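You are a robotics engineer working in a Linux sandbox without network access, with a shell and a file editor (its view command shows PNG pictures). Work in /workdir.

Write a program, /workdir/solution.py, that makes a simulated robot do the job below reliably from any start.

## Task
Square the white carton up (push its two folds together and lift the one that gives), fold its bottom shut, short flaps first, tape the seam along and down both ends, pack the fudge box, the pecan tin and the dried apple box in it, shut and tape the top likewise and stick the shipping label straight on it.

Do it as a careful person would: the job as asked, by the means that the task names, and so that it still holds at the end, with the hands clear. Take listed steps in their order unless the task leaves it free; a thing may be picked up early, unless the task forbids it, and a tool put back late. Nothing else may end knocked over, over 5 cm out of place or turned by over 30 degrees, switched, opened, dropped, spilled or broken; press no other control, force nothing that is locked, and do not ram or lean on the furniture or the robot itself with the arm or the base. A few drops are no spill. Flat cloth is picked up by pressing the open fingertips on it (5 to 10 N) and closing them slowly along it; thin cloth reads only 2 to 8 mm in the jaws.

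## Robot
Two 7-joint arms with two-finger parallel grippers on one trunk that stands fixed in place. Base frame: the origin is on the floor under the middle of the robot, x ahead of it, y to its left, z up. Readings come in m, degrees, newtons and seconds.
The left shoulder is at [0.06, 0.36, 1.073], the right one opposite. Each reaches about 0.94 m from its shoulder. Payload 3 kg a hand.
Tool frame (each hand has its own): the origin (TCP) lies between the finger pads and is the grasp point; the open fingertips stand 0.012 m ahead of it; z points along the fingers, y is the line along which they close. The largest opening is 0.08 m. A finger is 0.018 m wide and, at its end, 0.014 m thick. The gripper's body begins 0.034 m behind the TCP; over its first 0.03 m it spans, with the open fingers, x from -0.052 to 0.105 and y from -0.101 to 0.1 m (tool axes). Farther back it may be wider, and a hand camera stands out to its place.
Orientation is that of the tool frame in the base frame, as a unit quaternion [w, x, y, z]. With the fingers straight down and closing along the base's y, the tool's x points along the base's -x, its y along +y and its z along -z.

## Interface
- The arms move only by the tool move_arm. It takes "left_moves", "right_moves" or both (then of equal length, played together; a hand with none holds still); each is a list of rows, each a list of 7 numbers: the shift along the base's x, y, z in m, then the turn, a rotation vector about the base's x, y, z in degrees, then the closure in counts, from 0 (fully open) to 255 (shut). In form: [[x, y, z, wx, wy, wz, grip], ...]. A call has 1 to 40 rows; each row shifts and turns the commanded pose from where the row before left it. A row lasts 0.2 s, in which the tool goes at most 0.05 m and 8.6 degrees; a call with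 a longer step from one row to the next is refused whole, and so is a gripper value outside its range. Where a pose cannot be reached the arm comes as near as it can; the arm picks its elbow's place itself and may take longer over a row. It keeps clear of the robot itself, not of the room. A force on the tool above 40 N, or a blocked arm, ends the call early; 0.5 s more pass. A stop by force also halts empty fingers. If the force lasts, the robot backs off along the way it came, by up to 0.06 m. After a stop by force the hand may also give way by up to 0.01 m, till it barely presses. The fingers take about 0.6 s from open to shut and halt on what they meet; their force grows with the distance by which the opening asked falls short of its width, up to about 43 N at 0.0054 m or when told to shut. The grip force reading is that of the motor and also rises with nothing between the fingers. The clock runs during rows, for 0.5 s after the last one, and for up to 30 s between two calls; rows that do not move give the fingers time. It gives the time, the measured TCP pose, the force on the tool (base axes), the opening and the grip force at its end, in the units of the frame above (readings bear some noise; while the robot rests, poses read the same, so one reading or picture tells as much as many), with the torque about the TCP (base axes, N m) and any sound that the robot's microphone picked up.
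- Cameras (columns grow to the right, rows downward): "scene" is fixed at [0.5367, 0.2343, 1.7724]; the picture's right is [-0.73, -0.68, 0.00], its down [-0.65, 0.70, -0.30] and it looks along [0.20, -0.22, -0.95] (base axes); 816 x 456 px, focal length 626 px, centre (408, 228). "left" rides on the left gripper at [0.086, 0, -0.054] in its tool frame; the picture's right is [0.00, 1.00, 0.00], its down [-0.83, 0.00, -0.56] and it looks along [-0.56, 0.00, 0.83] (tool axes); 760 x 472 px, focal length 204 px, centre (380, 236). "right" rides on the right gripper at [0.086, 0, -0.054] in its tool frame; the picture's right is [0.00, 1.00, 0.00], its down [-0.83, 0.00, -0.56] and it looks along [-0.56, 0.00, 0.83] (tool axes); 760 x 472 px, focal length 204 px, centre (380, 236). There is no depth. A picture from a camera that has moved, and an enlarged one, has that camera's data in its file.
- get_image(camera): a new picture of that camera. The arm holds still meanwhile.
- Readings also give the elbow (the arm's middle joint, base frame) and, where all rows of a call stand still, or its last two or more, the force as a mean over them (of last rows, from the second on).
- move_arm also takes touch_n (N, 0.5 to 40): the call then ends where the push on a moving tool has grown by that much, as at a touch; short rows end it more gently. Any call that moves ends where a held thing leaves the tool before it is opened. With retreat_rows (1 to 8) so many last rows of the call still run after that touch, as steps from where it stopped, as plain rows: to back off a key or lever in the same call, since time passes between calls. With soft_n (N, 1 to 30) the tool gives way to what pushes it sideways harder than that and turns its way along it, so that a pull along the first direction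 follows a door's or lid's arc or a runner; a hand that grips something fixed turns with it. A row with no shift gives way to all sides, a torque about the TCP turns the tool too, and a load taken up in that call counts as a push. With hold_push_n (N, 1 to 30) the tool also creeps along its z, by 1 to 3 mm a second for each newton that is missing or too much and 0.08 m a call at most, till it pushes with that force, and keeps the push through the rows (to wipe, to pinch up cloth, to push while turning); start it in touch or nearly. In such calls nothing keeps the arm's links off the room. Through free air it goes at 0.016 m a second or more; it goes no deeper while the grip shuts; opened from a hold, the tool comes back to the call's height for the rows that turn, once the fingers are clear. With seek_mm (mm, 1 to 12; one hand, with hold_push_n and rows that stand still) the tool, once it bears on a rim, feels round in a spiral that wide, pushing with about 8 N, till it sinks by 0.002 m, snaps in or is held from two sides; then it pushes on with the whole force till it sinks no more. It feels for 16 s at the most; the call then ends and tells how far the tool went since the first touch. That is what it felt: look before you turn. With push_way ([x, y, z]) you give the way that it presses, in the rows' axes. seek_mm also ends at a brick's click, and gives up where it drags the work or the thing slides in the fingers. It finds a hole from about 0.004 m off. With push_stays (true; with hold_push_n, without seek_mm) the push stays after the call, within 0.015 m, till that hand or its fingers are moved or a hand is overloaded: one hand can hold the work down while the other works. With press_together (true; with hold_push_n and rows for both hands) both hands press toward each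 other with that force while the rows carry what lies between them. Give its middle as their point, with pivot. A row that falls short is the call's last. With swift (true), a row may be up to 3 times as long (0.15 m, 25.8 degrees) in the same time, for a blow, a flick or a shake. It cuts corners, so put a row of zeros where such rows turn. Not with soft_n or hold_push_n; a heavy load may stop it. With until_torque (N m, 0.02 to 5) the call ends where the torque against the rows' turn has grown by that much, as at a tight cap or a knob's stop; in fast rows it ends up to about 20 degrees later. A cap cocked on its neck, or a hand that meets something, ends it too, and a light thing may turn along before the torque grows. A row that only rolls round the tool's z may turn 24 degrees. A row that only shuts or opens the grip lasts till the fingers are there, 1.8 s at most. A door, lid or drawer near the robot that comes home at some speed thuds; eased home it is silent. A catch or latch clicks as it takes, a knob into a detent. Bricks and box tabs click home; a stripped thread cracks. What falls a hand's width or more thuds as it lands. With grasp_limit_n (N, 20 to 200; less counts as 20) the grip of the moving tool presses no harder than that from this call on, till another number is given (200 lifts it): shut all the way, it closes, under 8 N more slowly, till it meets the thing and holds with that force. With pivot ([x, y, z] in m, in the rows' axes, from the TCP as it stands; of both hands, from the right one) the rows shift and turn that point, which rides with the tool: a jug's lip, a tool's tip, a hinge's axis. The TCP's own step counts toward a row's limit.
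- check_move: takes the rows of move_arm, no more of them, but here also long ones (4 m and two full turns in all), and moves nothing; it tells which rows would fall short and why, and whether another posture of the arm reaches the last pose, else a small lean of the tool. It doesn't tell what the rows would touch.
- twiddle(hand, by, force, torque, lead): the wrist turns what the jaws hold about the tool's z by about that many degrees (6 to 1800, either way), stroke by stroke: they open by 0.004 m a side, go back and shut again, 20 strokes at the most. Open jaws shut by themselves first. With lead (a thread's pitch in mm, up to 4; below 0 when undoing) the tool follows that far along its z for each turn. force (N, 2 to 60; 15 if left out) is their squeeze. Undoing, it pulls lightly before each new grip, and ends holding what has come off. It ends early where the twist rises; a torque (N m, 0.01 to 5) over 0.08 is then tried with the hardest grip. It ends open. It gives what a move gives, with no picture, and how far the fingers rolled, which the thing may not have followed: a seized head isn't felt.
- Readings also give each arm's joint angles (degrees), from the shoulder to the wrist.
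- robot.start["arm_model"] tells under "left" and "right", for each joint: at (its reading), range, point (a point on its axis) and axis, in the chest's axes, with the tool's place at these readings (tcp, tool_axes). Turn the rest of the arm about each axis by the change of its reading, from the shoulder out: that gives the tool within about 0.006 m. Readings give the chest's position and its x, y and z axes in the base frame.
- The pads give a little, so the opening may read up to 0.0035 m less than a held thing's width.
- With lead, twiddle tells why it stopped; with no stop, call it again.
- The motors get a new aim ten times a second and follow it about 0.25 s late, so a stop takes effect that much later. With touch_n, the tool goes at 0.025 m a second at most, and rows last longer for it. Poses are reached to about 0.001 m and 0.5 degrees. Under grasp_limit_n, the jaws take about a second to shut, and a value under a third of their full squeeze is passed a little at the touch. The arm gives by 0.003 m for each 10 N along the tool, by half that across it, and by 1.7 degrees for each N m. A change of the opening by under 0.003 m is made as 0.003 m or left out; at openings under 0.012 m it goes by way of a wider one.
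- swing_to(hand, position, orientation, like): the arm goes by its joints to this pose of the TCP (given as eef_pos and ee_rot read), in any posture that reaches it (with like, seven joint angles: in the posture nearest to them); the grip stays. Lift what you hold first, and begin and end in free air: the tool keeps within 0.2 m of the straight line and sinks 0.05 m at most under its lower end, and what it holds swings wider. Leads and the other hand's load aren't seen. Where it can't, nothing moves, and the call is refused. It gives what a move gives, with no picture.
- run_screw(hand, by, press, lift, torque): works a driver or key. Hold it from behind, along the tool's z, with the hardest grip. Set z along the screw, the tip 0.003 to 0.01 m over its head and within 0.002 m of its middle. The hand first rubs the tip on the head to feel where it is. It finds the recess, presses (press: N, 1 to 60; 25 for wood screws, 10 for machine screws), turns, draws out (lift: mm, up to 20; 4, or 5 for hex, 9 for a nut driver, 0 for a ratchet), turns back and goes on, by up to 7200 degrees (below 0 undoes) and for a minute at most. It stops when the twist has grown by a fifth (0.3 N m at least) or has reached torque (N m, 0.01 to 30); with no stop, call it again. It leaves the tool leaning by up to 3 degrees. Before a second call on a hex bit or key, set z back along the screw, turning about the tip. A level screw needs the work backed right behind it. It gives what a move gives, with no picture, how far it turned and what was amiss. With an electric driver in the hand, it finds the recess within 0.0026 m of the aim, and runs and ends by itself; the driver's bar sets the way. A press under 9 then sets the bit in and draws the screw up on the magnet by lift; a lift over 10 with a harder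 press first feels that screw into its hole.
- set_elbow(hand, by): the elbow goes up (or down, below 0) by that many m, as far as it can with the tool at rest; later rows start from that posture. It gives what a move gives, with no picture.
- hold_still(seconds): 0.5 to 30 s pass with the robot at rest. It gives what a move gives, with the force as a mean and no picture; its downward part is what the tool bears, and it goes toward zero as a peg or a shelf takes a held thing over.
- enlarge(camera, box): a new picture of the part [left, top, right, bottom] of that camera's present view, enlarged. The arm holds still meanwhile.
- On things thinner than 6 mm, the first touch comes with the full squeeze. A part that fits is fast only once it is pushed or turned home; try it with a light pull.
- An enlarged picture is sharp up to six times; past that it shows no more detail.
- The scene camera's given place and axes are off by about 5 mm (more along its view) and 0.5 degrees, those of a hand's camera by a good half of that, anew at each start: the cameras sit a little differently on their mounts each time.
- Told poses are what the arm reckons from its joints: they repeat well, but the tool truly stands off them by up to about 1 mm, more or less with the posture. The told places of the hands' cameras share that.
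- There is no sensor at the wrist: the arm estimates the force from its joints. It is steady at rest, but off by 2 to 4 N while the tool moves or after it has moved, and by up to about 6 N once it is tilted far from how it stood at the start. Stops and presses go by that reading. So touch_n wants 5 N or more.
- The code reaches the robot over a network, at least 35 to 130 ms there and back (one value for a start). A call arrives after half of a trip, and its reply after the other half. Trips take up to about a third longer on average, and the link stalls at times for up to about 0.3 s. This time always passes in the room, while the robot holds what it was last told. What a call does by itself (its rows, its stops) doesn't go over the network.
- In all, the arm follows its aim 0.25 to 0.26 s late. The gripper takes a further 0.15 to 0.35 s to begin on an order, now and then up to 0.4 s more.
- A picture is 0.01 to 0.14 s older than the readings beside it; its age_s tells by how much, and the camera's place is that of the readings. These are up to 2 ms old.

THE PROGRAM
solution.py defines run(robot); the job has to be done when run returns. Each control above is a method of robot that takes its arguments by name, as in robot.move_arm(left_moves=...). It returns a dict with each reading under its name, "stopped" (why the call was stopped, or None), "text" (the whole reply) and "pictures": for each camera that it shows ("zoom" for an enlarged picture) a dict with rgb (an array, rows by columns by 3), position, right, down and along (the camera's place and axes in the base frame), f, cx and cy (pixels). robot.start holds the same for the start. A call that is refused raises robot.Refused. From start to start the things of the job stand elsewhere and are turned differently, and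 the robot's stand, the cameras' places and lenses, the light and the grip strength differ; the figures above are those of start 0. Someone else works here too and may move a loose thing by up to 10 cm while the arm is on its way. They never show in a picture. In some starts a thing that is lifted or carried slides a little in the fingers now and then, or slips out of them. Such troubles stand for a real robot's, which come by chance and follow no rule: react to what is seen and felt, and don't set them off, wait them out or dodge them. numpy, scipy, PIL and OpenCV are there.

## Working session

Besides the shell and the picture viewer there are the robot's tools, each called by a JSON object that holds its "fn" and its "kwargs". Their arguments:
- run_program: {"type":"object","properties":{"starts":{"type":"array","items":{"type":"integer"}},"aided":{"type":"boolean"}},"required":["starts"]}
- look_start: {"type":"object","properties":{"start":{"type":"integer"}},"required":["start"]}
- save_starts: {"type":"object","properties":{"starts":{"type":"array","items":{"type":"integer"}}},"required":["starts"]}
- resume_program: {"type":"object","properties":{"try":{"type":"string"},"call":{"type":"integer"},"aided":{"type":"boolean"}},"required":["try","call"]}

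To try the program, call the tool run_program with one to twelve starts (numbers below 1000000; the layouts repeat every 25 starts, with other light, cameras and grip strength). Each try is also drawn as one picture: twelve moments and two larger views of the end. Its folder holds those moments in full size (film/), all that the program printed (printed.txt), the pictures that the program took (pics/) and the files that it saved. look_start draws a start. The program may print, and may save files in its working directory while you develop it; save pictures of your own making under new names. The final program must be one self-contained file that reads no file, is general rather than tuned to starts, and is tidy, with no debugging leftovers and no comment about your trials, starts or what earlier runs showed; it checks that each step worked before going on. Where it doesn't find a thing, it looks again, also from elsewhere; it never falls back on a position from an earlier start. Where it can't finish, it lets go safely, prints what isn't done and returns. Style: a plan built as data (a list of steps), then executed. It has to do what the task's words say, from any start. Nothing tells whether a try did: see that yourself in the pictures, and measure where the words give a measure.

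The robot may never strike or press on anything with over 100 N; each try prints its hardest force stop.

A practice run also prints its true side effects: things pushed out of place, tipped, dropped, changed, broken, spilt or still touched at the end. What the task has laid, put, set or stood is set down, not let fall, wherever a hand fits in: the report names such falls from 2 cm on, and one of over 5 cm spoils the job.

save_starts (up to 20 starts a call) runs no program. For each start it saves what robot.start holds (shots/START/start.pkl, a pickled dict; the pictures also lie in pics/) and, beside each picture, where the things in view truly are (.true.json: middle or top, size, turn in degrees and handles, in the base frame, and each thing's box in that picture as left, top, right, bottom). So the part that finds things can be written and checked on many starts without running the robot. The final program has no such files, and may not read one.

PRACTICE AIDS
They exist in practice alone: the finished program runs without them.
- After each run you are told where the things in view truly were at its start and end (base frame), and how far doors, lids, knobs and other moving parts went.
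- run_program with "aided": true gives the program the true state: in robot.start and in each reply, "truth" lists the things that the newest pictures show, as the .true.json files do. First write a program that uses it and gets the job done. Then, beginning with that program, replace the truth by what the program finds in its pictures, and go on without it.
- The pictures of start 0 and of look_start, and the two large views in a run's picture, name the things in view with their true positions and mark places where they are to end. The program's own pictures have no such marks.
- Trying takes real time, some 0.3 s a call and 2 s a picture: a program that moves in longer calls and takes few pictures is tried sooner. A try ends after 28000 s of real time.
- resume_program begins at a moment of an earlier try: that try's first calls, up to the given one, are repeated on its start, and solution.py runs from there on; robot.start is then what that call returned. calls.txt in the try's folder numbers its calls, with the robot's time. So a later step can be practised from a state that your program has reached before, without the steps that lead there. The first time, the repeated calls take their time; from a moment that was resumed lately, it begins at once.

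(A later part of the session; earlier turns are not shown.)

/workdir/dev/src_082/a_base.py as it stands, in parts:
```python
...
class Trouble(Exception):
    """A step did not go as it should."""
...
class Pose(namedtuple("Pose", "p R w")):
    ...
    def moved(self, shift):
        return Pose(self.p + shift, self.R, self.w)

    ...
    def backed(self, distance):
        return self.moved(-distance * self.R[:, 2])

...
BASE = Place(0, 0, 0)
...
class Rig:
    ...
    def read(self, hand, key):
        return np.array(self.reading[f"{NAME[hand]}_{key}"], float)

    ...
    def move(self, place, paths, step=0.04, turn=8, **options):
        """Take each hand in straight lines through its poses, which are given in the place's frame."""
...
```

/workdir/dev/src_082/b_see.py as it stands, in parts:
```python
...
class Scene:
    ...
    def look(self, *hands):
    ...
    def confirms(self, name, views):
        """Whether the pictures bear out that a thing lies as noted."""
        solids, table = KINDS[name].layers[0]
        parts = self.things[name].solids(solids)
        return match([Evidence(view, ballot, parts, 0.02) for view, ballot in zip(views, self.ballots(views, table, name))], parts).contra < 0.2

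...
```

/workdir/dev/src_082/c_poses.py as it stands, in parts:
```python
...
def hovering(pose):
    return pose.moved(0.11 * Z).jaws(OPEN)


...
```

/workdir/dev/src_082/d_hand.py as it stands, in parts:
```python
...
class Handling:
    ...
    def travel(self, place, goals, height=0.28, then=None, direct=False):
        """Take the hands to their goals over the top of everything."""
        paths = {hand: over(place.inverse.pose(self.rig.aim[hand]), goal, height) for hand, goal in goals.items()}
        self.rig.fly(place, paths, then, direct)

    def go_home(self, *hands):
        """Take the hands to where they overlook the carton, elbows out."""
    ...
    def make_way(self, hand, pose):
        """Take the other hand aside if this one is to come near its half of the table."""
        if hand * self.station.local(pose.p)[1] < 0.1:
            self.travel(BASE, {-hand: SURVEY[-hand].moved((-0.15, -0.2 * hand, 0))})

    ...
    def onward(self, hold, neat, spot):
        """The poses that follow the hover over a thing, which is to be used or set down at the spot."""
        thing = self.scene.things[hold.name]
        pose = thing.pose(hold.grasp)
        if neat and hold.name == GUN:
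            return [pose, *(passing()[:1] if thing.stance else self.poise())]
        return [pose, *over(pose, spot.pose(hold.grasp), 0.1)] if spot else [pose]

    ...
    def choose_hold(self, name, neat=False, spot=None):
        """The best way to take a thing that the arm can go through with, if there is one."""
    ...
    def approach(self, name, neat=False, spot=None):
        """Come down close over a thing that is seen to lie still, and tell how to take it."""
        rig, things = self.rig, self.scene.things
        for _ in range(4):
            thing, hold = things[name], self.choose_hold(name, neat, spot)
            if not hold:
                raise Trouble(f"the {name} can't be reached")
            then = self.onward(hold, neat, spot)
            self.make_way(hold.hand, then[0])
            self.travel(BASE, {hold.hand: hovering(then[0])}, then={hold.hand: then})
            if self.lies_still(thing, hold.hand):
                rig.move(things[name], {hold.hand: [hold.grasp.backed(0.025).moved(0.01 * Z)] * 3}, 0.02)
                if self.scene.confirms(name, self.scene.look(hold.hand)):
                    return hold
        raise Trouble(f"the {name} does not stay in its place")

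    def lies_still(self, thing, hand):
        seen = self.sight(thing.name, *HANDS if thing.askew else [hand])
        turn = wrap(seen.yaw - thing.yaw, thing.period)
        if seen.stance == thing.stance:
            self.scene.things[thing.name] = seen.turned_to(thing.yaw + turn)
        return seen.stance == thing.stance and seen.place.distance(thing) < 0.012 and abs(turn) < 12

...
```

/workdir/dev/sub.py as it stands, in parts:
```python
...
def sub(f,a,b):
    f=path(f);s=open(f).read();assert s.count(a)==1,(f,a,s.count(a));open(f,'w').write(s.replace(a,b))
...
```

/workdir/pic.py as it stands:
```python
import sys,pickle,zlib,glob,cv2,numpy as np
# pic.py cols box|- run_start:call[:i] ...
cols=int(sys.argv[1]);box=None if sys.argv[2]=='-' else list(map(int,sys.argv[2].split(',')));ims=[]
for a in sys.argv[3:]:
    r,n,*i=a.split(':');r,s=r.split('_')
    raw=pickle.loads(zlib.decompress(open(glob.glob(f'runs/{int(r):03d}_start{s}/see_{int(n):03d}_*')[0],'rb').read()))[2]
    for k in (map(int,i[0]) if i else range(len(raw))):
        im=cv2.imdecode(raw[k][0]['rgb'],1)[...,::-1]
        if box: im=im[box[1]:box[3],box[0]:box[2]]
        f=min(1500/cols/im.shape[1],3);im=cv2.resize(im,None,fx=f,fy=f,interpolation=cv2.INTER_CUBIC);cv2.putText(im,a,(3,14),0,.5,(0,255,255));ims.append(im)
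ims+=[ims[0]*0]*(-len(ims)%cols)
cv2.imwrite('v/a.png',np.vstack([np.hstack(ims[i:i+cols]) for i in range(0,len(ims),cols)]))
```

```bash
cd /workdir; python3 - <<'E'
exec(open('dev/sub.py').read())
sub('d','''        rig, things = self.rig, self.scene.things
        for _ in range(4):
            thing, hold = things[name], self.choose_hold(name, neat, spot)
            if not hold:
                raise Trouble(f"the {name} can't be reached")
            then = self.onward(hold, neat, spot)
            self.make_way(hold.hand, then[0])
            self.travel(BASE, {hold.hand: hovering(then[0])}, then={hold.hand: then})
            if self.lies_still(thing, hold.hand):
                rig.move(things[name], {hold.hand: [hold.grasp.backed(0.025).moved(0.01 * Z)] * 3}, 0.02)
                if self.scene.confirms(name, self.scene.look(hold.hand)):
                    return hold
''','''        rig, things, hand = self.rig, self.scene.things, None
        for _ in range(4):
            thing, hold = things[name], self.choose_hold(name, neat, spot)
            if not hold:
                raise Trouble(f"the {name} can't be reached")
            if hand == -hold.hand:
                self.go_home(hand)
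            hand, then = hold.hand, self.onward(hold, neat, spot)
            self.make_way(hand, then[0])
            self.travel(BASE, {hand: hovering(then[0])}, then={hand: then})
            if self.lies_still(thing, hand):
                rig.move(things[name], {hand: [hold.grasp.backed(0.025).moved(0.01 * Z)] * 3}, 0.02)
                if self.scene.confirms(name, self.scene.look(hand)):
                    return hold
''')
E
./tr.sh 82_220 1 60 200 | grep "##" | head -50; cat src/b_see.py
```

```text
##     carton 3 [   0.633    0.374 -159.   ] [2 0 0 0 0] lying err [-0 -2 0 0 0 0 0 0]  
##     see 3 tape gun [12 6 -145] BAD  LOST? c[0.752 0.703 0.769] size[0.307 0.125 0.058]
##     see 3 fudge box [1 -1 1]  
##     see 3 pecan tin [1 -3 0]  
##     see 3 dried apple box [0 -1 -1]  
##     see label feeder [  0.749   0.099 -11.      0.      0.      0.      0.   ]
## 1 make room @3 3s
##     see 9 pecan tin [1 -1 0]  
##     see 23 fudge box [-1 0 0]  
##     carton 40 [   0.633    0.374 -159.312] [4 5 0 2 8] [0.97 0.   0.01]
##     see 46 tape gun [1 2 -0]  [-0.002  0.     0.     0.   ] MOVED [-22 -109] 145 LOST? c[0.743 0.596 0.769] size[0.307 0.125 0.058]
##     carton 51 [   0.633    0.374 -159.312] [4 5 -1 2 8] [0.97 0.   0.01]
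##     see 53 tape gun [4 4 1]  [-0.002  0.     0.     0.   ]


# ---------------------------------------------------------------- the things

WHITE, RED, PURPLE, BLUE, GREEN, YELLOW, ORANGE, SLATE, DARK, HIDDEN = range(10)
TAPE = (YELLOW, ORANGE)
TABLE_HUE = (0.6, -0.12)
# A colour's hue is (log red/green, log blue/green).
HUES = [(WHITE, (0.02, -0.05)), (RED, TABLE_HUE), (PURPLE, (0.47, 0.6)), (BLUE, (-0.3, 0.4)), (GREEN, (-0.5, -0.5)),
        (YELLOW, (0.3, -1.1)), (YELLOW, (0.15, -0.75)), (ORANGE, (0.5, -0.75)), (SLATE, (-0.11, 0.15))]


def votes(pro, neutral=()):
    """For each colour, how it speaks for a thing being at a pixel."""
    table = -np.ones(HIDDEN + 1, np.float32)
    table[[HIDDEN, *neutral]] = 0
    table[list(pro)] = 1
    return table


CARTON, FUDGE, TIN, APPLE, GUN, FEEDER = "carton", "fudge box", "pecan tin", "dried apple box", "tape gun", "label feeder"
GOODS = {FUDGE: (0.1, 0.052, 0.036), TIN: (0.056, 0.056, 0.062), APPLE: (0.085, 0.05, 0.04)}
LOOSE = (*GOODS, GUN)
BODY = {name: [block((-0.5, 0.5), (-0.5, 0.5), (0, 1)) * size] for name, size in GOODS.items()}
# The gun's frame has its origin under the roll's hub and x along the handle; the feeder's is that of its label.
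HANDLE = block((-0.183, -0.056), (-0.0366, -0.0146), (0.012, 0.046))
ROLLER = vec(0.112, -0.0596, 0.029)
ROLL = drum(0.006, 0, 0.053, (0, 0.058))
GUN_BODY = [HANDLE, ROLL, drum(*ROLLER[:2], 0.012, (0, 0.058))]
TAPE_SPAN = np.vstack([block([x], [y], (0.005, 0.053)) for x, y in ((0.046, 0.035), (0.121, -0.052))])
SIDE_PLATE = np.array([(-0.067, -0.042, 0), (-0.067, 0.017, 0), (0.038, 0.017, 0), (0.114, -0.055, 0), (0.105, -0.064, 0)])
LABEL = block((-0.057, 0.057), (-0.038, 0.038), [0.075])
FEEDER_BODY = [block((-0.033, 0.085), (-0.06, 0.06), (0, 0.075)), LABEL]
# A stance is a way in which a thing can rest: how it is tipped over, and the turn after which it looks the same.
FLAT = np.eye(3)
BOX_STANCES = [(FLAT, 180), (rot(X, 90), 180), (rot(X, 90) @ rot(Z, 90), 180)]
# The gun may also lie on its other side, its belly, its back or its nose: so far rolled round its handle, and pitched.
GUN_RESTS = [(0, 0), (180, -4), (90, -7), (-90, -20), (-90, 49)]
# layers: (convex solids, colour votes) to match in pictures; body: blocks to keep clear of; mirrors: faces that may show any colour.
Kind = namedtuple("Kind", "layers body stances mirrors", defaults=[()])
KINDS = {
    GUN: Kind([([HANDLE, drum(0.006, 0, 0.036, [0.058])], votes([BLUE], [WHITE, SLATE, DARK, *TAPE])),
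               ([*GUN_BODY, TAPE_SPAN], votes([BLUE, *TAPE], [WHITE, SLATE, DARK]))],
              GUN_BODY, [(rot(Y, pitch) @ rot(X, roll), 360) for roll, pitch in GUN_RESTS], [SIDE_PLATE]),
    FUDGE: Kind([(BODY[FUDGE], votes([PURPLE], [WHITE, SLATE, DARK]))], BODY[FUDGE], BOX_STANCES),
    TIN: Kind([([drum(0, 0, 0.028, (0, 0.062))], votes([GREEN, YELLOW], [WHITE, DARK, ORANGE]))],
              BODY[TIN], [(FLAT, 1), (rot(X, 90), 180)]),
    APPLE: Kind([(BODY[APPLE], votes([YELLOW], [WHITE, DARK, ORANGE]))], BODY[APPLE], BOX_STANCES),
    FEEDER: Kind([(FEEDER_BODY, votes([SLATE, DARK], [WHITE, BLUE])), ([LABEL], 2 * votes([WHITE]))], FEEDER_BODY, [(FLAT, 360)]),
}


class Placed:
    """What has a place on the table as its first three fields."""

    @property
    def place(self):
        return Place(*self[:3])

    def at(self, place, **changes):
        return self._replace(**place._asdict(), **changes)


class Thing(Placed, namedtuple("Thing", "x y yaw lift roll pitch stance name")):
    """A loose thing: its place, how far it is raised and tilted by what it rests on, and the number of its stance."""

    @classmethod
    def flat(cls, name, place):
        return cls(*place, 0, 0, 0, 0, name)

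    @property
    def period(self):
        return KINDS[self.name].stances[self.stance][1]

    @property
    def size(self):
        kind = KINDS[self.name]
        return np.ptp(np.vstack(kind.body) @ kind.stances[self.stance][0].T, axis=0)

    @property
    def askew(self):
        return bool(self.roll or self.pitch)

    def resting(self, place):
        return self.at(place, lift=0, roll=0, pitch=0)

    def turned_to(self, yaw):
        """The same thing, told by another of the turns in which it looks alike."""
        roll, pitch, _ = rot(Z, self.yaw - yaw) @ (self.roll, self.pitch, 0)
        return self._replace(yaw=yaw, roll=roll, pitch=pitch)

    def pose(self, pose):
        """A pose that is given for the thing at rest at the origin, where the thing is now."""
        middle = Z * self.size[2] / 2
        return self.place.pose(pose.moved(-middle).turned(rot(X, self.roll) @ rot(Y, self.pitch)).moved(middle + self.lift * Z))

    def tipped(self, pose):
        """A pose that is given for the thing lying flat at the origin, as it is when the thing rests there in its stance."""
        kind = KINDS[self.name]
        R, body = kind.stances[self.stance][0], np.vstack(kind.body)
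        middle = Z * body[:, 2].max() / 2
        return pose.moved(-middle).turned(R).moved(-Z * ((body - middle) @ R[2]).min())

    def solids(self, parts=None):
        frame = self.pose(self.tipped(Pose(0 * Z, FLAT, 0)))
        return [part @ frame.R.T + frame.p for part in parts or KINDS[self.name].body]

    def mirrors(self):
        faces = KINDS[self.name].mirrors
        return faces and self.solids(faces)

    def roof(self):
        """Points all over the thing's top."""
        spans = [np.transpose([part.min(axis=0), part.max(axis=0)]) for part in self.at(BASE).solids()]
        return self.place.point(np.vstack([lattice((xs, ys, (top, top)), 0.012) for xs, ys, (_, top) in spans]))


LENGTH, WIDTH, FLAP, BOARD = 0.22, 0.15, 0.075, 0.0035
END, SIDE = LENGTH / 2 + BOARD, WIDTH / 2 + BOARD
ON_FLAPS, ON_BOTTOM, FLOOR = 0.176, 0.1035, 0.005
# The outline of a finger as its hand's camera sees it, in tool axes from the pad's face.
FINGER_OUTLINE = np.array([(-PAD, 0, -0.0056), (-PAD, 0.009, -0.0056), (PAD, 0.009, -0.0056), (PAD, 0.009, 0.0089), (PAD, 0, 0.0089),
                           (PAD, FINGER, 0.0089), (PAD, FINGER, -0.0056), (PAD, 0.0265, -0.0236)])
PANEL = block((-1, 1), (0, 1), (0, 1))
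EDGES = np.array([((u, v, 0.7), X) for v in (0, 1) for u in sweep(-0.875, 0.875, 0.125)]
                 + [((u, v, 0.7), Y) for u in (-1, 1) for v in sweep(0.125, 0.875, 0.125)])
# An edge that two panels share counts once.
OWN_EDGES = np.array([[(index % 4 < 2 or abs(u) < 1) and (index < 4 or v > 0) for u, v, _ in EDGES[:, 0]] for index in range(8)])
# Changes to try in fitting: shifts, a turn, turns that leave one end wall where it is, the shear, and each flap.
CARTON_STEPS = np.insert(np.diag((0.005, 0.005, 1.5, 3, 5, 5, 5, 5)), [3], [(side * 0.006, 0, 3, -3, 0, 0, 0, 0) for side in HANDS], 0)
DOUBT = vec(0, 0, 1.5, 1.5, 0.45, 0.45, 0.45, 0.45)
CARD_VOTES = votes([WHITE, ORANGE], [DARK, SLATE, PURPLE, GREEN, YELLOW, BLUE])


class Carton(Placed, namedtuple("Carton", "x y yaw shear near far left right rim lying")):
    """The carton: its place, the angle of its corners, how far each flap at its mouth is folded in,
    the height of their hinges when it stands, and whether it lies with its mouth toward -x."""

    @property
    def spread(self):
        """Whether it stands with its flaps bent out, ready for packing."""
        return not self.lying and max(self.left, self.right) < -20

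    def holds(self, thing):
        return self.rim == ON_BOTTOM and (abs(self.place.local((thing.x, thing.y, 0))) < (SIDE, END, 1)).all()

    def panels(self):
        """For the four walls and then their flaps: the middle of the foot, and the half width, height and thickness."""
        across = vec(sin(self.shear), -cos(self.shear), 0) * WIDTH / 2
        along, outward = Y * LENGTH / 2, vec(cos(self.shear), sin(self.shear), 0)
        walls, flaps = [], []
        for middle, half, normal, angle, drop in (
                (-across, along, -X, self.near, 0), (across, along, X, self.far, 0),
                (along, across, outward, self.left, 0.004), (-along, across, -outward, self.right, 0.004)):
            up, face = Z * cos(angle) - normal * sin(angle), normal * cos(angle) + Z * sin(angle)
            walls.append((middle, half, self.rim * Z, BOARD * normal))
            flaps.append((middle + (self.rim - drop) * Z, 0.98 * half, FLAP * up, BOARD * face))
        panels = np.array(walls + flaps)
        if self.lying:
            panels = panels @ rot(Y, 90)
            panels[:, 0] += (self.rim + FLAP) / 2, 0, across[0] + BOARD
        return self.place.point(panels[:, 0]), panels[:, 1:] @ rot(Z, self.yaw).T

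    def solids(self, hollow=False):
        feet, sizes = self.panels()
        corners = feet[:, None] + PANEL @ sizes
        return list(corners) if hollow else [np.vstack(corners[:4]), *corners[4:]]

    def edges(self, eye):
        """Points on the panels' edges that show from the eye, and each edge's direction there."""
        feet, sizes = self.panels()
        points, ways = (feet[:, None] + EDGES[:, 0] @ sizes)[OWN_EDGES], (EDGES[:, 1] @ sizes)[OWN_EDGES]
        start, end = ((p - feet[:, None]) @ np.linalg.inv(sizes) - (0, 0.5, 0.5) for p in (eye, points))
        part = start[..., 2:] / (start - end + 1e-9)[..., 2:]
        crossed = (abs(start + part * (end - start)) < (1, 0.5, 1)) & (0 < part) & (part < 0.99)
        shown = ~crossed.all(axis=2).any(axis=0)
        return points[shown], ways[shown]


# ---------------------------------------------------------------- seeing

class View:
    """A picture, sorted into colours."""

    def __init__(self, picture, hidden):
        rgb = cv2.GaussianBlur(picture["rgb"].astype(np.float32), (0, 0), 0.7) + 4
        self.rgb = cv2.resize(rgb, None, fx=2, fy=2)
        self.eye = np.array(picture["position"]) - TABLE_TOP
        self.axes = np.array([picture["right"], picture["down"], picture["along"]], float)
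        self.focal, self.centre = 2 * picture["f"], 2 * vec(picture["cx"], picture["cy"]) - 0.5
        self.hidden = self.cover(hidden, 10)
        self.hidden[int(self.centre[1] + 0.74 * self.focal):] = True
        shade = cv2.GaussianBlur(np.log(self.rgb[..., 1]), (0, 0), 1.2)
        self.slopes = np.dstack([*np.gradient(shade), ~self.hidden])
        self.colours = None

    def hues(self):
        return np.log(self.rgb[..., ::2] / self.rgb[..., 1:2])

    def table_light(self):
        """The colour cast and the brightness that the red table top shows."""
        seen = ~self.hidden[::4, ::4]
        hues, bright = self.hues()[::4, ::4][seen], self.rgb[::4, ::4, 0][seen]
        reddish = abs(hues[:, 1] - TABLE_HUE[1]) < 0.35
        table = reddish & (hues[:, 0] > np.percentile(hues[reddish, 0], 95) - 0.2)
        return np.median(hues[table], axis=0) - TABLE_HUE, np.median(bright[table])

    def sort_colours(self, cast, brightness):
        ticks = (np.arange(128) - 63.5) / 32
        gaps = [np.add.outer((ticks - red) ** 2, (ticks - blue) ** 2) for _, (red, blue) in HUES]
        nearest = np.array([colour for colour, _ in HUES], np.uint8)[np.argmin(gaps, axis=0)]
        index = np.clip((self.hues() - np.float32(cast)) * 32 + 64, 0, 127).astype(np.uint8)
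        self.colours = nearest[index[..., 0], index[..., 1]]
        self.colours[(self.colours == WHITE) & (self.rgb[..., 1] < 0.55 * brightness)] = DARK
        self.colours[(self.colours == SLATE) & (self.rgb[..., 1] > 0.9 * brightness)] = WHITE
        self.colours[self.hidden] = HIDDEN

    def project(self, points):
        seen = (points - self.eye) @ self.axes.T
        return self.centre + self.focal * seen[..., :2] / np.maximum(seen[..., 2:], 0.02)

    def draw(self, mask, solids, corner=(0, 0), value=1):
        for points in solids:
            outline = cv2.convexHull(np.rint((self.project(points) - corner) * 16).astype(np.int32))
            cv2.fillConvexPoly(mask, outline, value, shift=4)
        return mask

    def cover(self, solids, margin=0):
        """The pixels that the solids cover."""
        ahead = [points for points in solids if ((points - self.eye) @ self.axes[2]).max() > 0.02]
        mask = self.draw(np.zeros(self.rgb.shape[:2], np.uint8), ahead)
        return cv2.dilate(mask, np.ones((2 * margin + 1,) * 2)) > 0

    def sample(self, image, points, outside=0):
        """The image's values where a grid of points shows."""
        return cv2.remap(image, self.project(points).astype(np.float32), None, cv2.INTER_NEAREST,
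                         borderMode=cv2.BORDER_CONSTANT, borderValue=outside)

    def shows(self, colours, points):
        """For each point, whether the picture has one of the colours there."""
        return np.isin(self.sample(self.colours, points[None], HIDDEN)[0], colours)

    def contrast(self, points, ways, robot=False):
        """How well the picture bears out edges that run these ways through the points."""
        run = self.project(points + 0.01 * ways) - self.project(points)
        down, right, seen = self.sample(self.slopes, points[None])[0].T
        slope = abs(right * run[:, 1] - down * run[:, 0]) / (np.linalg.norm(run, axis=1) + 1e-9)
        return (slope / (slope + (0.1 if robot else 0.012)) - 0.45) @ np.maximum(seen, robot)

    def mount_error(self, pose):
        """How far a hand's camera sits off its stated place, in tool axes, going by where the open fingers show."""
        corners = FINGER_OUTLINE + pose.w / 2 * Y
        marks = np.array([(start + part * way, way) * vec(1, side, 1) for start, way in zip(corners, np.diff(corners, axis=0))
                          for part in sweep(0.15, 0.85, 0.14) for side in (1, -1)]) @ pose.R.T

        def score(error):
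            return self.contrast(marks[:, 0] + pose.p - pose.R @ error, marks[:, 1], robot=True) - 2e4 * error @ error

        return climb(score, max(block(*[sweep(-0.009, 0.009, 0.0015)] * 3), key=score), 0.001 * np.eye(3), 4)[0]

    def lies_over(self, region):
        """For each pixel, whether its ray meets the table's plane in the region."""
        size = self.rgb.shape[1::-1]
        columns, rows = np.meshgrid(*(np.arange(0.5, count, 2) for count in size))
        rays = np.dstack([columns - self.centre[0], rows - self.centre[1], np.full_like(rows, self.focal)]) @ self.axes
< truncated lines 279-298 >
... 0]
        return view.draw(view.draw(np.zeros(self.soft.shape, np.uint8), solids, self.corner), facing, self.corner, 0)

    def score(self, solids, mirrors=()):
        """The area that speaks for the solids less that against them, in square centimetres."""
        mask = self.mask(solids, mirrors)
        return cv2.mean(self.soft, mask)[0] * cv2.countNonZero(mask) * (100 * self.pixel) ** 2

    def tally(self, solids, mirrors):
        """Pixel counts: for and against inside the outline, all inside, and for and against just outside."""
        mask = self.mask(solids)
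        rim, band = (cv2.dilate(mask, np.ones((2 * int(width / self.pixel) + 1,) * 2)) for width in (0.003, 0.012))
        inside, outside = self.ballot[self.mask(solids, mirrors) > 0], self.ballot[band > rim]
        return vec((inside > 0).sum(), (inside < 0).sum(), inside.size, (outside > 0).sum(), (outside < 0).sum() + 0.2 * outside.size)


# Shares of the pixels: for a thing and against it inside its outline, and for it just outside.
Match = namedtuple("Match", "pro contra spill")


def match(evidence, solids, mirrors=()):
    """How well the solids fit, going by those pictures that show something of their place."""
    tallies = [item.tally(solids, mirrors) for item in evidence]
    pro, contra, inside, spill, clean = sum([tally for tally in tallies if tally[0] + tally[1] > 0.1 * tally[2]] or tallies)
    return Match(pro / (inside + 1), contra / (inside + 1), spill / (spill + clean + 1))


def climb(score, start, steps, levels):
    """Pattern search for the values with the highest score, by steps that halve from level to level."""
    best, steps = np.array(start, float), np.vstack([steps, -steps])
    top = score(best)
    for level in range(levels):
        for _ in range(10):
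            before = best
            for change in steps / 2 ** level:
                if change.any() and (value := score(best + change)) > top:
                    best, top = best + change, value
            if best is before:
                break
            if (value := score(2 * best - before)) > top:
                best, top = 2 * best - before, value
    return best, top


def fit_thing(guess, layers, fallen):
    """The score and the state of the thing near the guess that best fits the evidence for its layers."""
    def score(values):
        thing = Thing(*values, *guess[6:])
        mirrors = thing.mirrors()
        area = sum(item.score(parts, mirrors) for solids, items in layers for parts in [thing.solids(solids)] for item in items)
        sunk = max(0, -min(part[:, 2].min() for part in thing.solids())) if fallen else 0
        return area - abs(area) * (0.03 * bool(guess.stance) + abs(values[3:]) @ (0.5, 0.001, 0.001) + 5 * sunk)

    steps = np.diag((0.02, 0.02, 14 * (guess.period > 1), 0.02, 14, 14))
    ends = [climb(score, guess._replace(yaw=guess.yaw + turn)[:6], steps[:3], 2) for turn in range(0, guess.period, 30)]
    start = max(ends, key=lambda end: end[1])[0]
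    steps[:2, :2] = steps[:2, :2] @ rot(Z, -start[2])[:2, :2]
    if fallen:
        rays = [item.view.eye - (*start[:2], 0) for item in layers[0][1]]
        steps = np.vstack([steps] + [0.02 * vec(x / z, y / z, 0, 1, 0, 0) for x, y, z in rays])
    values, top = climb(score, start, steps if fallen else steps[:3] / 4, 5)
    return top, Thing(*values, *guess[6:])._replace(yaw=wrap(values[2], guess.period))


CELL = 0.005
GRID = np.dstack(np.meshgrid(np.arange(0.2, 1.35, CELL), np.arange(-0.95, 1.15, CELL), 0.0, indexing="ij"))


def cells(chart, points):
    """The values of a chart of the table under the points."""
    index = np.clip(np.rint((points[..., :2] - GRID[0, 0, :2]) / CELL), 0, np.array(chart.shape) - 1).astype(int)
    return chart[index[..., 0], index[..., 1]]


def footprint(points):
    corners = np.rint((points[:, 1::-1] - GRID[0, 0, 1::-1]) / CELL * 16).astype(np.int32)
    return cv2.fillConvexPoly(np.zeros(GRID.shape[:2], np.uint8), cv2.convexHull(corners), 1, shift=4) > 0


def depth(region):
    """How far each cell lies inside the region."""
    return cv2.distanceTransform(region.astype(np.uint8), cv2.DIST_L2, 5) * CELL


def patches(region, width, area):
    """The parts of a region that are at least so wide and so large, with their holes filled."""
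    opened = cv2.morphologyEx(region.astype(np.uint8), cv2.MORPH_OPEN, np.ones((round(width / CELL),) * 2))
    outlines = cv2.findContours(opened, cv2.RETR_EXTERNAL, cv2.CHAIN_APPROX_SIMPLE)[-2]
    return cv2.drawContours(0 * opened, [part for part in outlines if cv2.contourArea(part) * CELL ** 2 > area], -1, 1, cv2.FILLED) > 0


class Scene:
    """What is known of the table and the things on it."""

    def __init__(self, rig):
        self.rig, self.light, self.mount_errors = rig, {}, {hand: [] for hand in HANDS}
        self.things, self.carton = {}, None
        self.table = self.clutter = np.zeros(GRID.shape[:2], bool)

    def look(self, *hands):
        views = []
        for hand in hands:
            view, pose, errors = View(self.rig.picture(hand), self.rig.solids(hand)), self.rig.pose(hand), self.mount_errors[hand]
            if hand not in self.light:
                self.light[hand] = view.table_light()
            if len(errors) < 5 and pose.w > 0.075:
                errors.append(view.mount_error(pose))
            view.eye += pose.R @ np.median(errors, axis=0)
            view.sort_colours(*self.light[hand])
            views.append(view)
        return views

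    def contents(self):
        return [name for name in GOODS if self.carton.holds(self.things[name])]

    def bodies(self, but=()):
        parts = [part for name, thing in self.things.items() if name not in but for part in thing.solids()]
        return parts + (self.carton.solids(self.carton.spread) if self.carton and CARTON not in but else [])

    def heights(self, but=(), margin=0.01):
        """A chart of how high things stand on the table."""
        chart = np.minimum(1.6 * depth(self.clutter) + 0.02 * self.clutter, 0.3 * ("clutter" not in but)).astype(np.float32)
        for points in self.bodies(but):
            chart = np.maximum(chart, footprint(points) * np.float32(points[:, 2].max()))
        return cv2.dilate(chart, cv2.getStructuringElement(cv2.MORPH_ELLIPSE, (2 * round(margin / CELL) + 1,) * 2))

    def heights_of(self, name):
        return self.heights(but=[other for other in (*KINDS, CARTON, "clutter") if other != name])

    def chart_table(self, views):
        red = np.any([view.sample(view.colours, GRID, HIDDEN) == RED for view in views], axis=0)
        top = patches(red, 0.025, 0.01) | self.table
        if not top.any():
            raise Trouble("the table is not in sight")
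        self.table = footprint(GRID[top])

    def chart_clutter(self, views):
        """Chart whatever stands on the table besides the things of the job."""
        bare, taken = np.zeros((2, *GRID.shape[:2]), bool)
        known = [np.vstack(thing.solids()) for thing in (self.carton, *self.things.values())]
        for view in views:
            colours = view.sample(np.where(view.cover(known, 8), np.uint8(HIDDEN), view.colours), GRID, HIDDEN)
            bare |= colours == RED
            taken |= (colours != RED) & (colours != HIDDEN)
        self.clutter = patches(taken & ~bare & (depth(self.table) > 0.025), 0.015, 0.0003)

    def peaks(self, views, ballots, height, size, near):
        """The likeliest spots on the table for a thing of that size."""
        charts = [view.sample(np.maximum(ballot, 0), GRID + height * Z) for view, ballot in zip(views, ballots)]
        chart = cv2.blur((np.max(charts, axis=0) + np.mean(charts, axis=0)) * (self.table & ~self.clutter), (round(size / CELL),) * 2)
        if near:
            chart[np.linalg.norm(GRID[..., :2] - near[:2], axis=2) > 0.15] = 0
        spots, floor = [], 0.2 * chart.max()
        while len(spots) < 4 and chart.max() > floor:
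            spots.append(GRID[np.unravel_index(chart.argmax(), chart.shape)][:2])
            chart[np.linalg.norm(GRID[..., :2] - spots[-1], axis=2) < 1.3 * size] = 0
        return spots

    def ballots(self, views, table, name):
        """Each picture's votes on a thing, without those that the other things account for."""
        ballots, carton = [], self.carton
        for view in views:
            ballot, covered = table[view.colours], view.cover(self.bodies([name]), 2)
            telling = np.isin(view.colours, (PURPLE, GREEN, BLUE))
            if name in GOODS:
                yellow = view.cover(self.bodies([name, FUDGE, FEEDER, CARTON]), 2)
                if carton and not carton.spread:
                    yellow |= view.cover(carton.solids(), 2)
                telling |= ~yellow
            ballots.append(ballot * (~covered | (view.colours == RED) | (telling & (ballot > 0))))
        return ballots

    def seek(self, name, views, lost=False):
        """Find a thing in the pictures and note how it lies; tell whether it was found.

        One that is lost may lie anywhere, in any stance and on anything."""
        kind, last = KINDS[name], None if lost else self.things.get(name)
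        ballots = [self.ballots(views, table, name) for _, table in kind.layers]
        outline, lift, found = np.vstack(kind.layers[0][0]), last.lift if last else 0, []
        fallen = lost or bool(last and last.askew)
        spots = self.peaks(views, ballots[0], lift + 0.8 * outline[:, 2].max(), np.ptp(outline[:, 1]), last)
        if name == GUN:
            spots += [last[:2]] if last else self.peaks(views, ballots[1], 0.05, 0.1, None)[:2 * lost]
        for spot in spots:
            around = [Place(*spot, yaw).point(outline + lift * Z) for yaw in range(0, 360, 45)]
            layers = [(solids, [Evidence(view, ballot, around, 0.04) for view, ballot in zip(views, layer)])
                      for (solids, _), layer in zip(kind.layers, ballots)]
            stances = range(len(kind.stances)) if fallen else [last.stance if last else 0]
            thing = max(fit_thing(Thing(*spot, last.yaw if last else 0, lift, 0, 0, stance, name), layers, fallen) for stance in stances)[1]
            if fallen and not cells(self.heights([name], 0), thing.roof()).any():
                floor = FLOOR * self.carton.holds(thing)
                thing = max(fit_thing(Thing(*thing[:3], floor, 0, 0, stance, name), layers, False) for stance in stances)[1]
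            fits = [match(items, thing.solids(solids), thing.mirrors()) for solids, items in layers]
            if min(fit.pro for fit in fits) > 0.15:
                found.append((np.mean([fit.pro - 2 * fit.contra - 1.5 * fit.spill for fit in fits]), thing))
        quality, thing = max(found, default=(0, None))
        if quality > 0.05:
            self.things[name] = thing
        return quality > 0.05

    def confirms(self, name, views):
        """Whether the pictures bear out that a thing lies as noted."""
        solids, table = KINDS[name].layers[0]
        parts = self.things[name].solids(solids)
        return match([Evidence(view, ballot, parts, 0.02) for view, ballot in zip(views, self.ballots(views, table, name))], parts).contra < 0.2

    def fit_carton(self, views, guesses, flat=False):
        """The carton near one of the guesses that best fits the pictures, and how well it does."""
        plain = (depth(self.table) > 0.01) & (depth(~self.clutter) > 0.015)
        around = [part for guess in guesses for part in guess.solids()]
        evidence = [Evidence(view, np.where(view.lies_over(plain), ballot, np.minimum(ballot, 0)), around, 0.14)
                    for view, ballot in zip(views, self.ballots(views, CARD_VOTES, CARTON))]
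        results = []
        for guess in guesses:
            def outline(values, guess=guess):
                solids = Carton(*values, *guess[8:]).solids()
                return sum(item.score(solids) for item in evidence) - np.sqrt(1 + abs(values - guess[:8])) @ DOUBT

            def score(values, guess=guess, outline=outline):
                carton = Carton(*values, *guess[8:])
                return outline(values) + 0.4 * sum(view.contrast(*carton.edges(view.eye)) for view in views)

            values, top = climb(outline, guess[:8], 8 * CARTON_STEPS[:3], 7 if flat else 4)
            if not flat:
                values = max((climb(score, start, CARTON_STEPS[:6], 2)[0] for start in (values, guess[:8])), key=score)
                for flap in np.eye(8, dtype=bool)[4:]:
                    values = max([values] + [np.where(flap, angle, values) for angle in range(-70, 106, 5)], key=score)
                values, top = climb(score, values, CARTON_STEPS, 4)
            results.append((top, Carton(*values, *guess[8:])))
        carton = max(results)[1]
        return carton, match(evidence, carton.solids())

    def seek_carton(self, views, guesses):
        """Find the carton near one of the guesses and note how it is, with what is in it; tell whether it was found."""
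        carton, fit = self.fit_carton(views, guesses)
        found = fit.pro > 0.08 + 3 * fit.contra
        if found:
            for thing in map(self.things.get, self.contents()):
                self.things[thing.name] = thing.at(carton.place.shifted(*self.carton.place.inverse.shifted(*thing.place)))
            self.carton = carton
        return found

    def seek_lost_carton(self, views):
        spots = self.peaks(views, self.ballots(views, votes([WHITE]), CARTON), 0.07, 0.15, None)
        return any(self.seek_carton(views, [self.carton.at(Place(*spot, self.carton.yaw + turn)) for turn in (-45, 0, 45, 90)])
                   for spot in sorted(spots, key=self.carton.place.distance))

    def seek_flat_carton(self, views):
        """Find the flat carton, and by the slits between its flaps which way round it lies."""
        found = []
        for spot in self.peaks(views, self.ballots(views, votes([WHITE]), CARTON), 0, 0.22, None):
            guesses = [Carton(*spot, yaw, 2, 0, 0, 0, 0, ON_FLAPS, True) for yaw in (-40, 0, 40)]
            carton, fit = self.fit_carton(views, guesses, flat=True)
            if fit.pro > 0.4 and fit.contra < 0.08 and fit.spill < 0.25:
                found.append((fit.spill + fit.contra - fit.pro, carton))
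        if not found:
            return False
        carton = min(found)[1]
        carton = carton._replace(yaw=wrap(carton.yaw, 180))
        slit = {}
        for side in HANDS:
            ys = side * (LENGTH - WIDTH) / 2 + np.arange(-0.015, 0.015, 0.001)
            lines = carton.place.point([[(end * x, y, 0.01) for y in ys] for end in (1, -1) for x in sweep(0.06, 0.115, 0.005)])
            rows = np.vstack([view.sample(view.rgb[..., 1] * ~view.hidden, lines) for view in views])
            rows = rows[rows.min(axis=1) > 0]
            slit[side] = np.median(1 - rows.min(axis=1) / np.median(rows, axis=1)) if len(rows) else 0.15
        self.carton = carton._replace(yaw=carton.yaw - 180 * (slit[RIGHT] > slit[LEFT]))
        return True
```

```bash
cd /workdir; ls runs/082_start220/pics | head -6; python3 pic.py 2 - 82_220:002 82_220:003 2>&1 | tail -2; grep -l "see [0-9] .*BAD" runs/0[6-8]*/log.txt | head; grep -h "see [0-9] .*BAD" runs/0[6-8]*/log.txt | cut -c1-150
```

```text
000_left.json
000_left.png
000_right.json
000_right.png
000_scene.json
000_scene.png
                                          ~~~~~~~~~~~~~~~~~~~~~~~~~~~~~~~~~~~~~~~~~~~~~~~~~~~~~~~~~~~^^^
IndexError: list index out of range
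runs/079_start195/log.txt
runs/082_start220/log.txt
    see 3 pecan tin [-7 148 0] BAD  LOST? c[ 0.804 -0.048  0.771] size[0.056 0.056 0.062]
    see 3 tape gun [12 6 -145] BAD  LOST? c[0.752 0.703 0.769] size[0.307 0.125 0.058]
```

View /workdir/v/a.png

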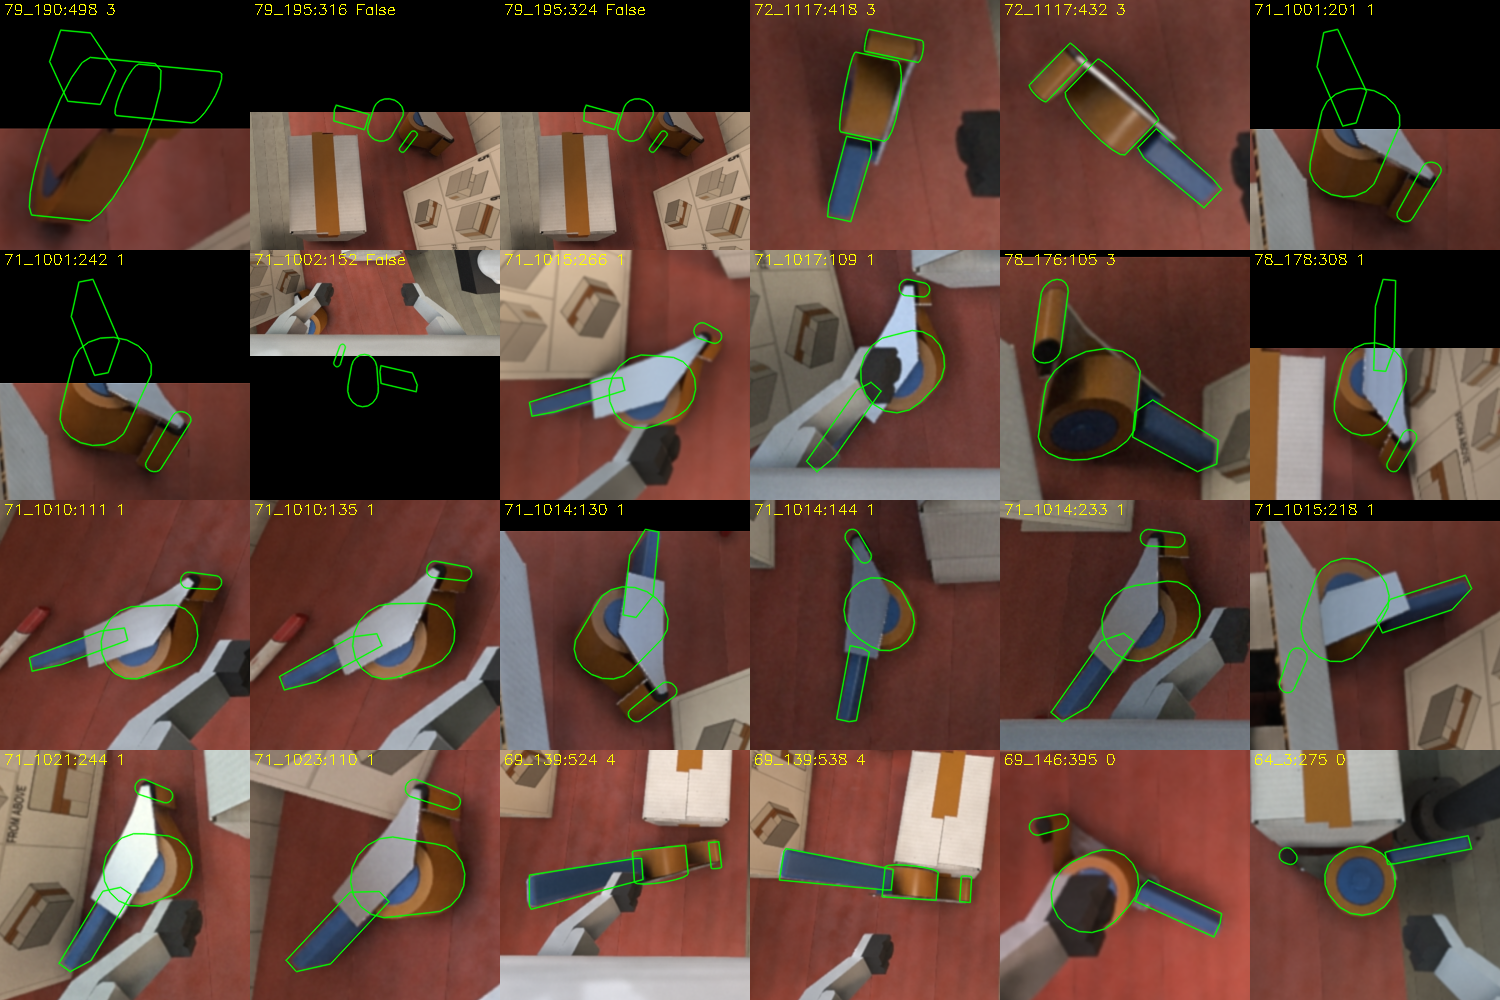

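```bash
cd /workdir; cat pic.py | head -30; ls runs/082_start220/ | head -20; python3 pic.py 2 - 82_220:003:01 79_195:003:01 2>&1 | tail -2; head -12 runs/079_start195/log.txt | cut -c1-170
```

```text
import sys,pickle,zlib,glob,cv2,numpy as np
# pic.py cols box|- run_start:call[:i] ...
cols=int(sys.argv[1]);box=None if sys.argv[2]=='-' else list(map(int,sys.argv[2].split(',')));ims=[]
for a in sys.argv[3:]:
    r,n,*i=a.split(':');r,s=r.split('_')
    raw=pickle.loads(zlib.decompress(open(glob.glob(f'runs/{int(r):03d}_start{s}/see_{int(n):03d}_*')[0],'rb').read()))[2]
    for k in (map(int,i[0]) if i else range(len(raw))):
        im=cv2.imdecode(raw[k][0]['rgb'],1)[...,::-1]
        if box: im=im[box[1]:box[3],box[0]:box[2]]
        f=min(1500/cols/im.shape[1],3);im=cv2.resize(im,None,fx=f,fy=f,interpolation=cv2.INTER_CUBIC);cv2.putText(im,a,(3,14),0,.5,(0,255,255));ims.append(im)
ims+=[ims[0]*0]*(-len(ims)%cols)
cv2.imwrite('v/a.png',np.vstack([np.hstack(ims[i:i+cols]) for i in range(0,len(ims),cols)]))
calls.txt
ck_0.pkl
ck_1.pkl
ck_10.pkl
ck_11.pkl
ck_12.pkl
ck_13.pkl
ck_14.pkl
ck_15.pkl
ck_16.pkl
ck_17.pkl
ck_18.pkl
ck_19.pkl
ck_2.pkl
ck_20.pkl
ck_21.pkl
ck_22.pkl
ck_23.pkl
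ck_3.pkl
ck_4.pkl
0 find the things @0 0s
    carton 3 [   0.633    0.374 -159.   ] [2 0 0 0 0] lying err [3 -1 0 0 0 0 0 0]  
    see 3 tape gun [2 1 0]  
    see 3 fudge box [-0 2 1]  
    see 3 pecan tin [-7 148 0] BAD  LOST? c[ 0.804 -0.048  0.771] size[0.056 0.056 0.062]
    see 3 dried apple box [-1 2 4]  
    see label feeder [  0.747   0.096 -11.      0.      0.      0.      0.   ]
1 make room @3 3s
    see 11 dried apple box [-103 -110 82] BAD  LOST? c[ 0.689 -0.113  0.76 ] size[0.05  0.085 0.04 ]
    see 13 dried apple box MISSED BAD  MOVED [-123 -86] -82 LOST? c[ 0.689 -0.113  0.76 ] size[0.05  0.085 0.04 ]
   TROUBLE 13 Trouble('the dried apple box is not where it should be')
Could not make room: the dried apple box is not where it should be.
```

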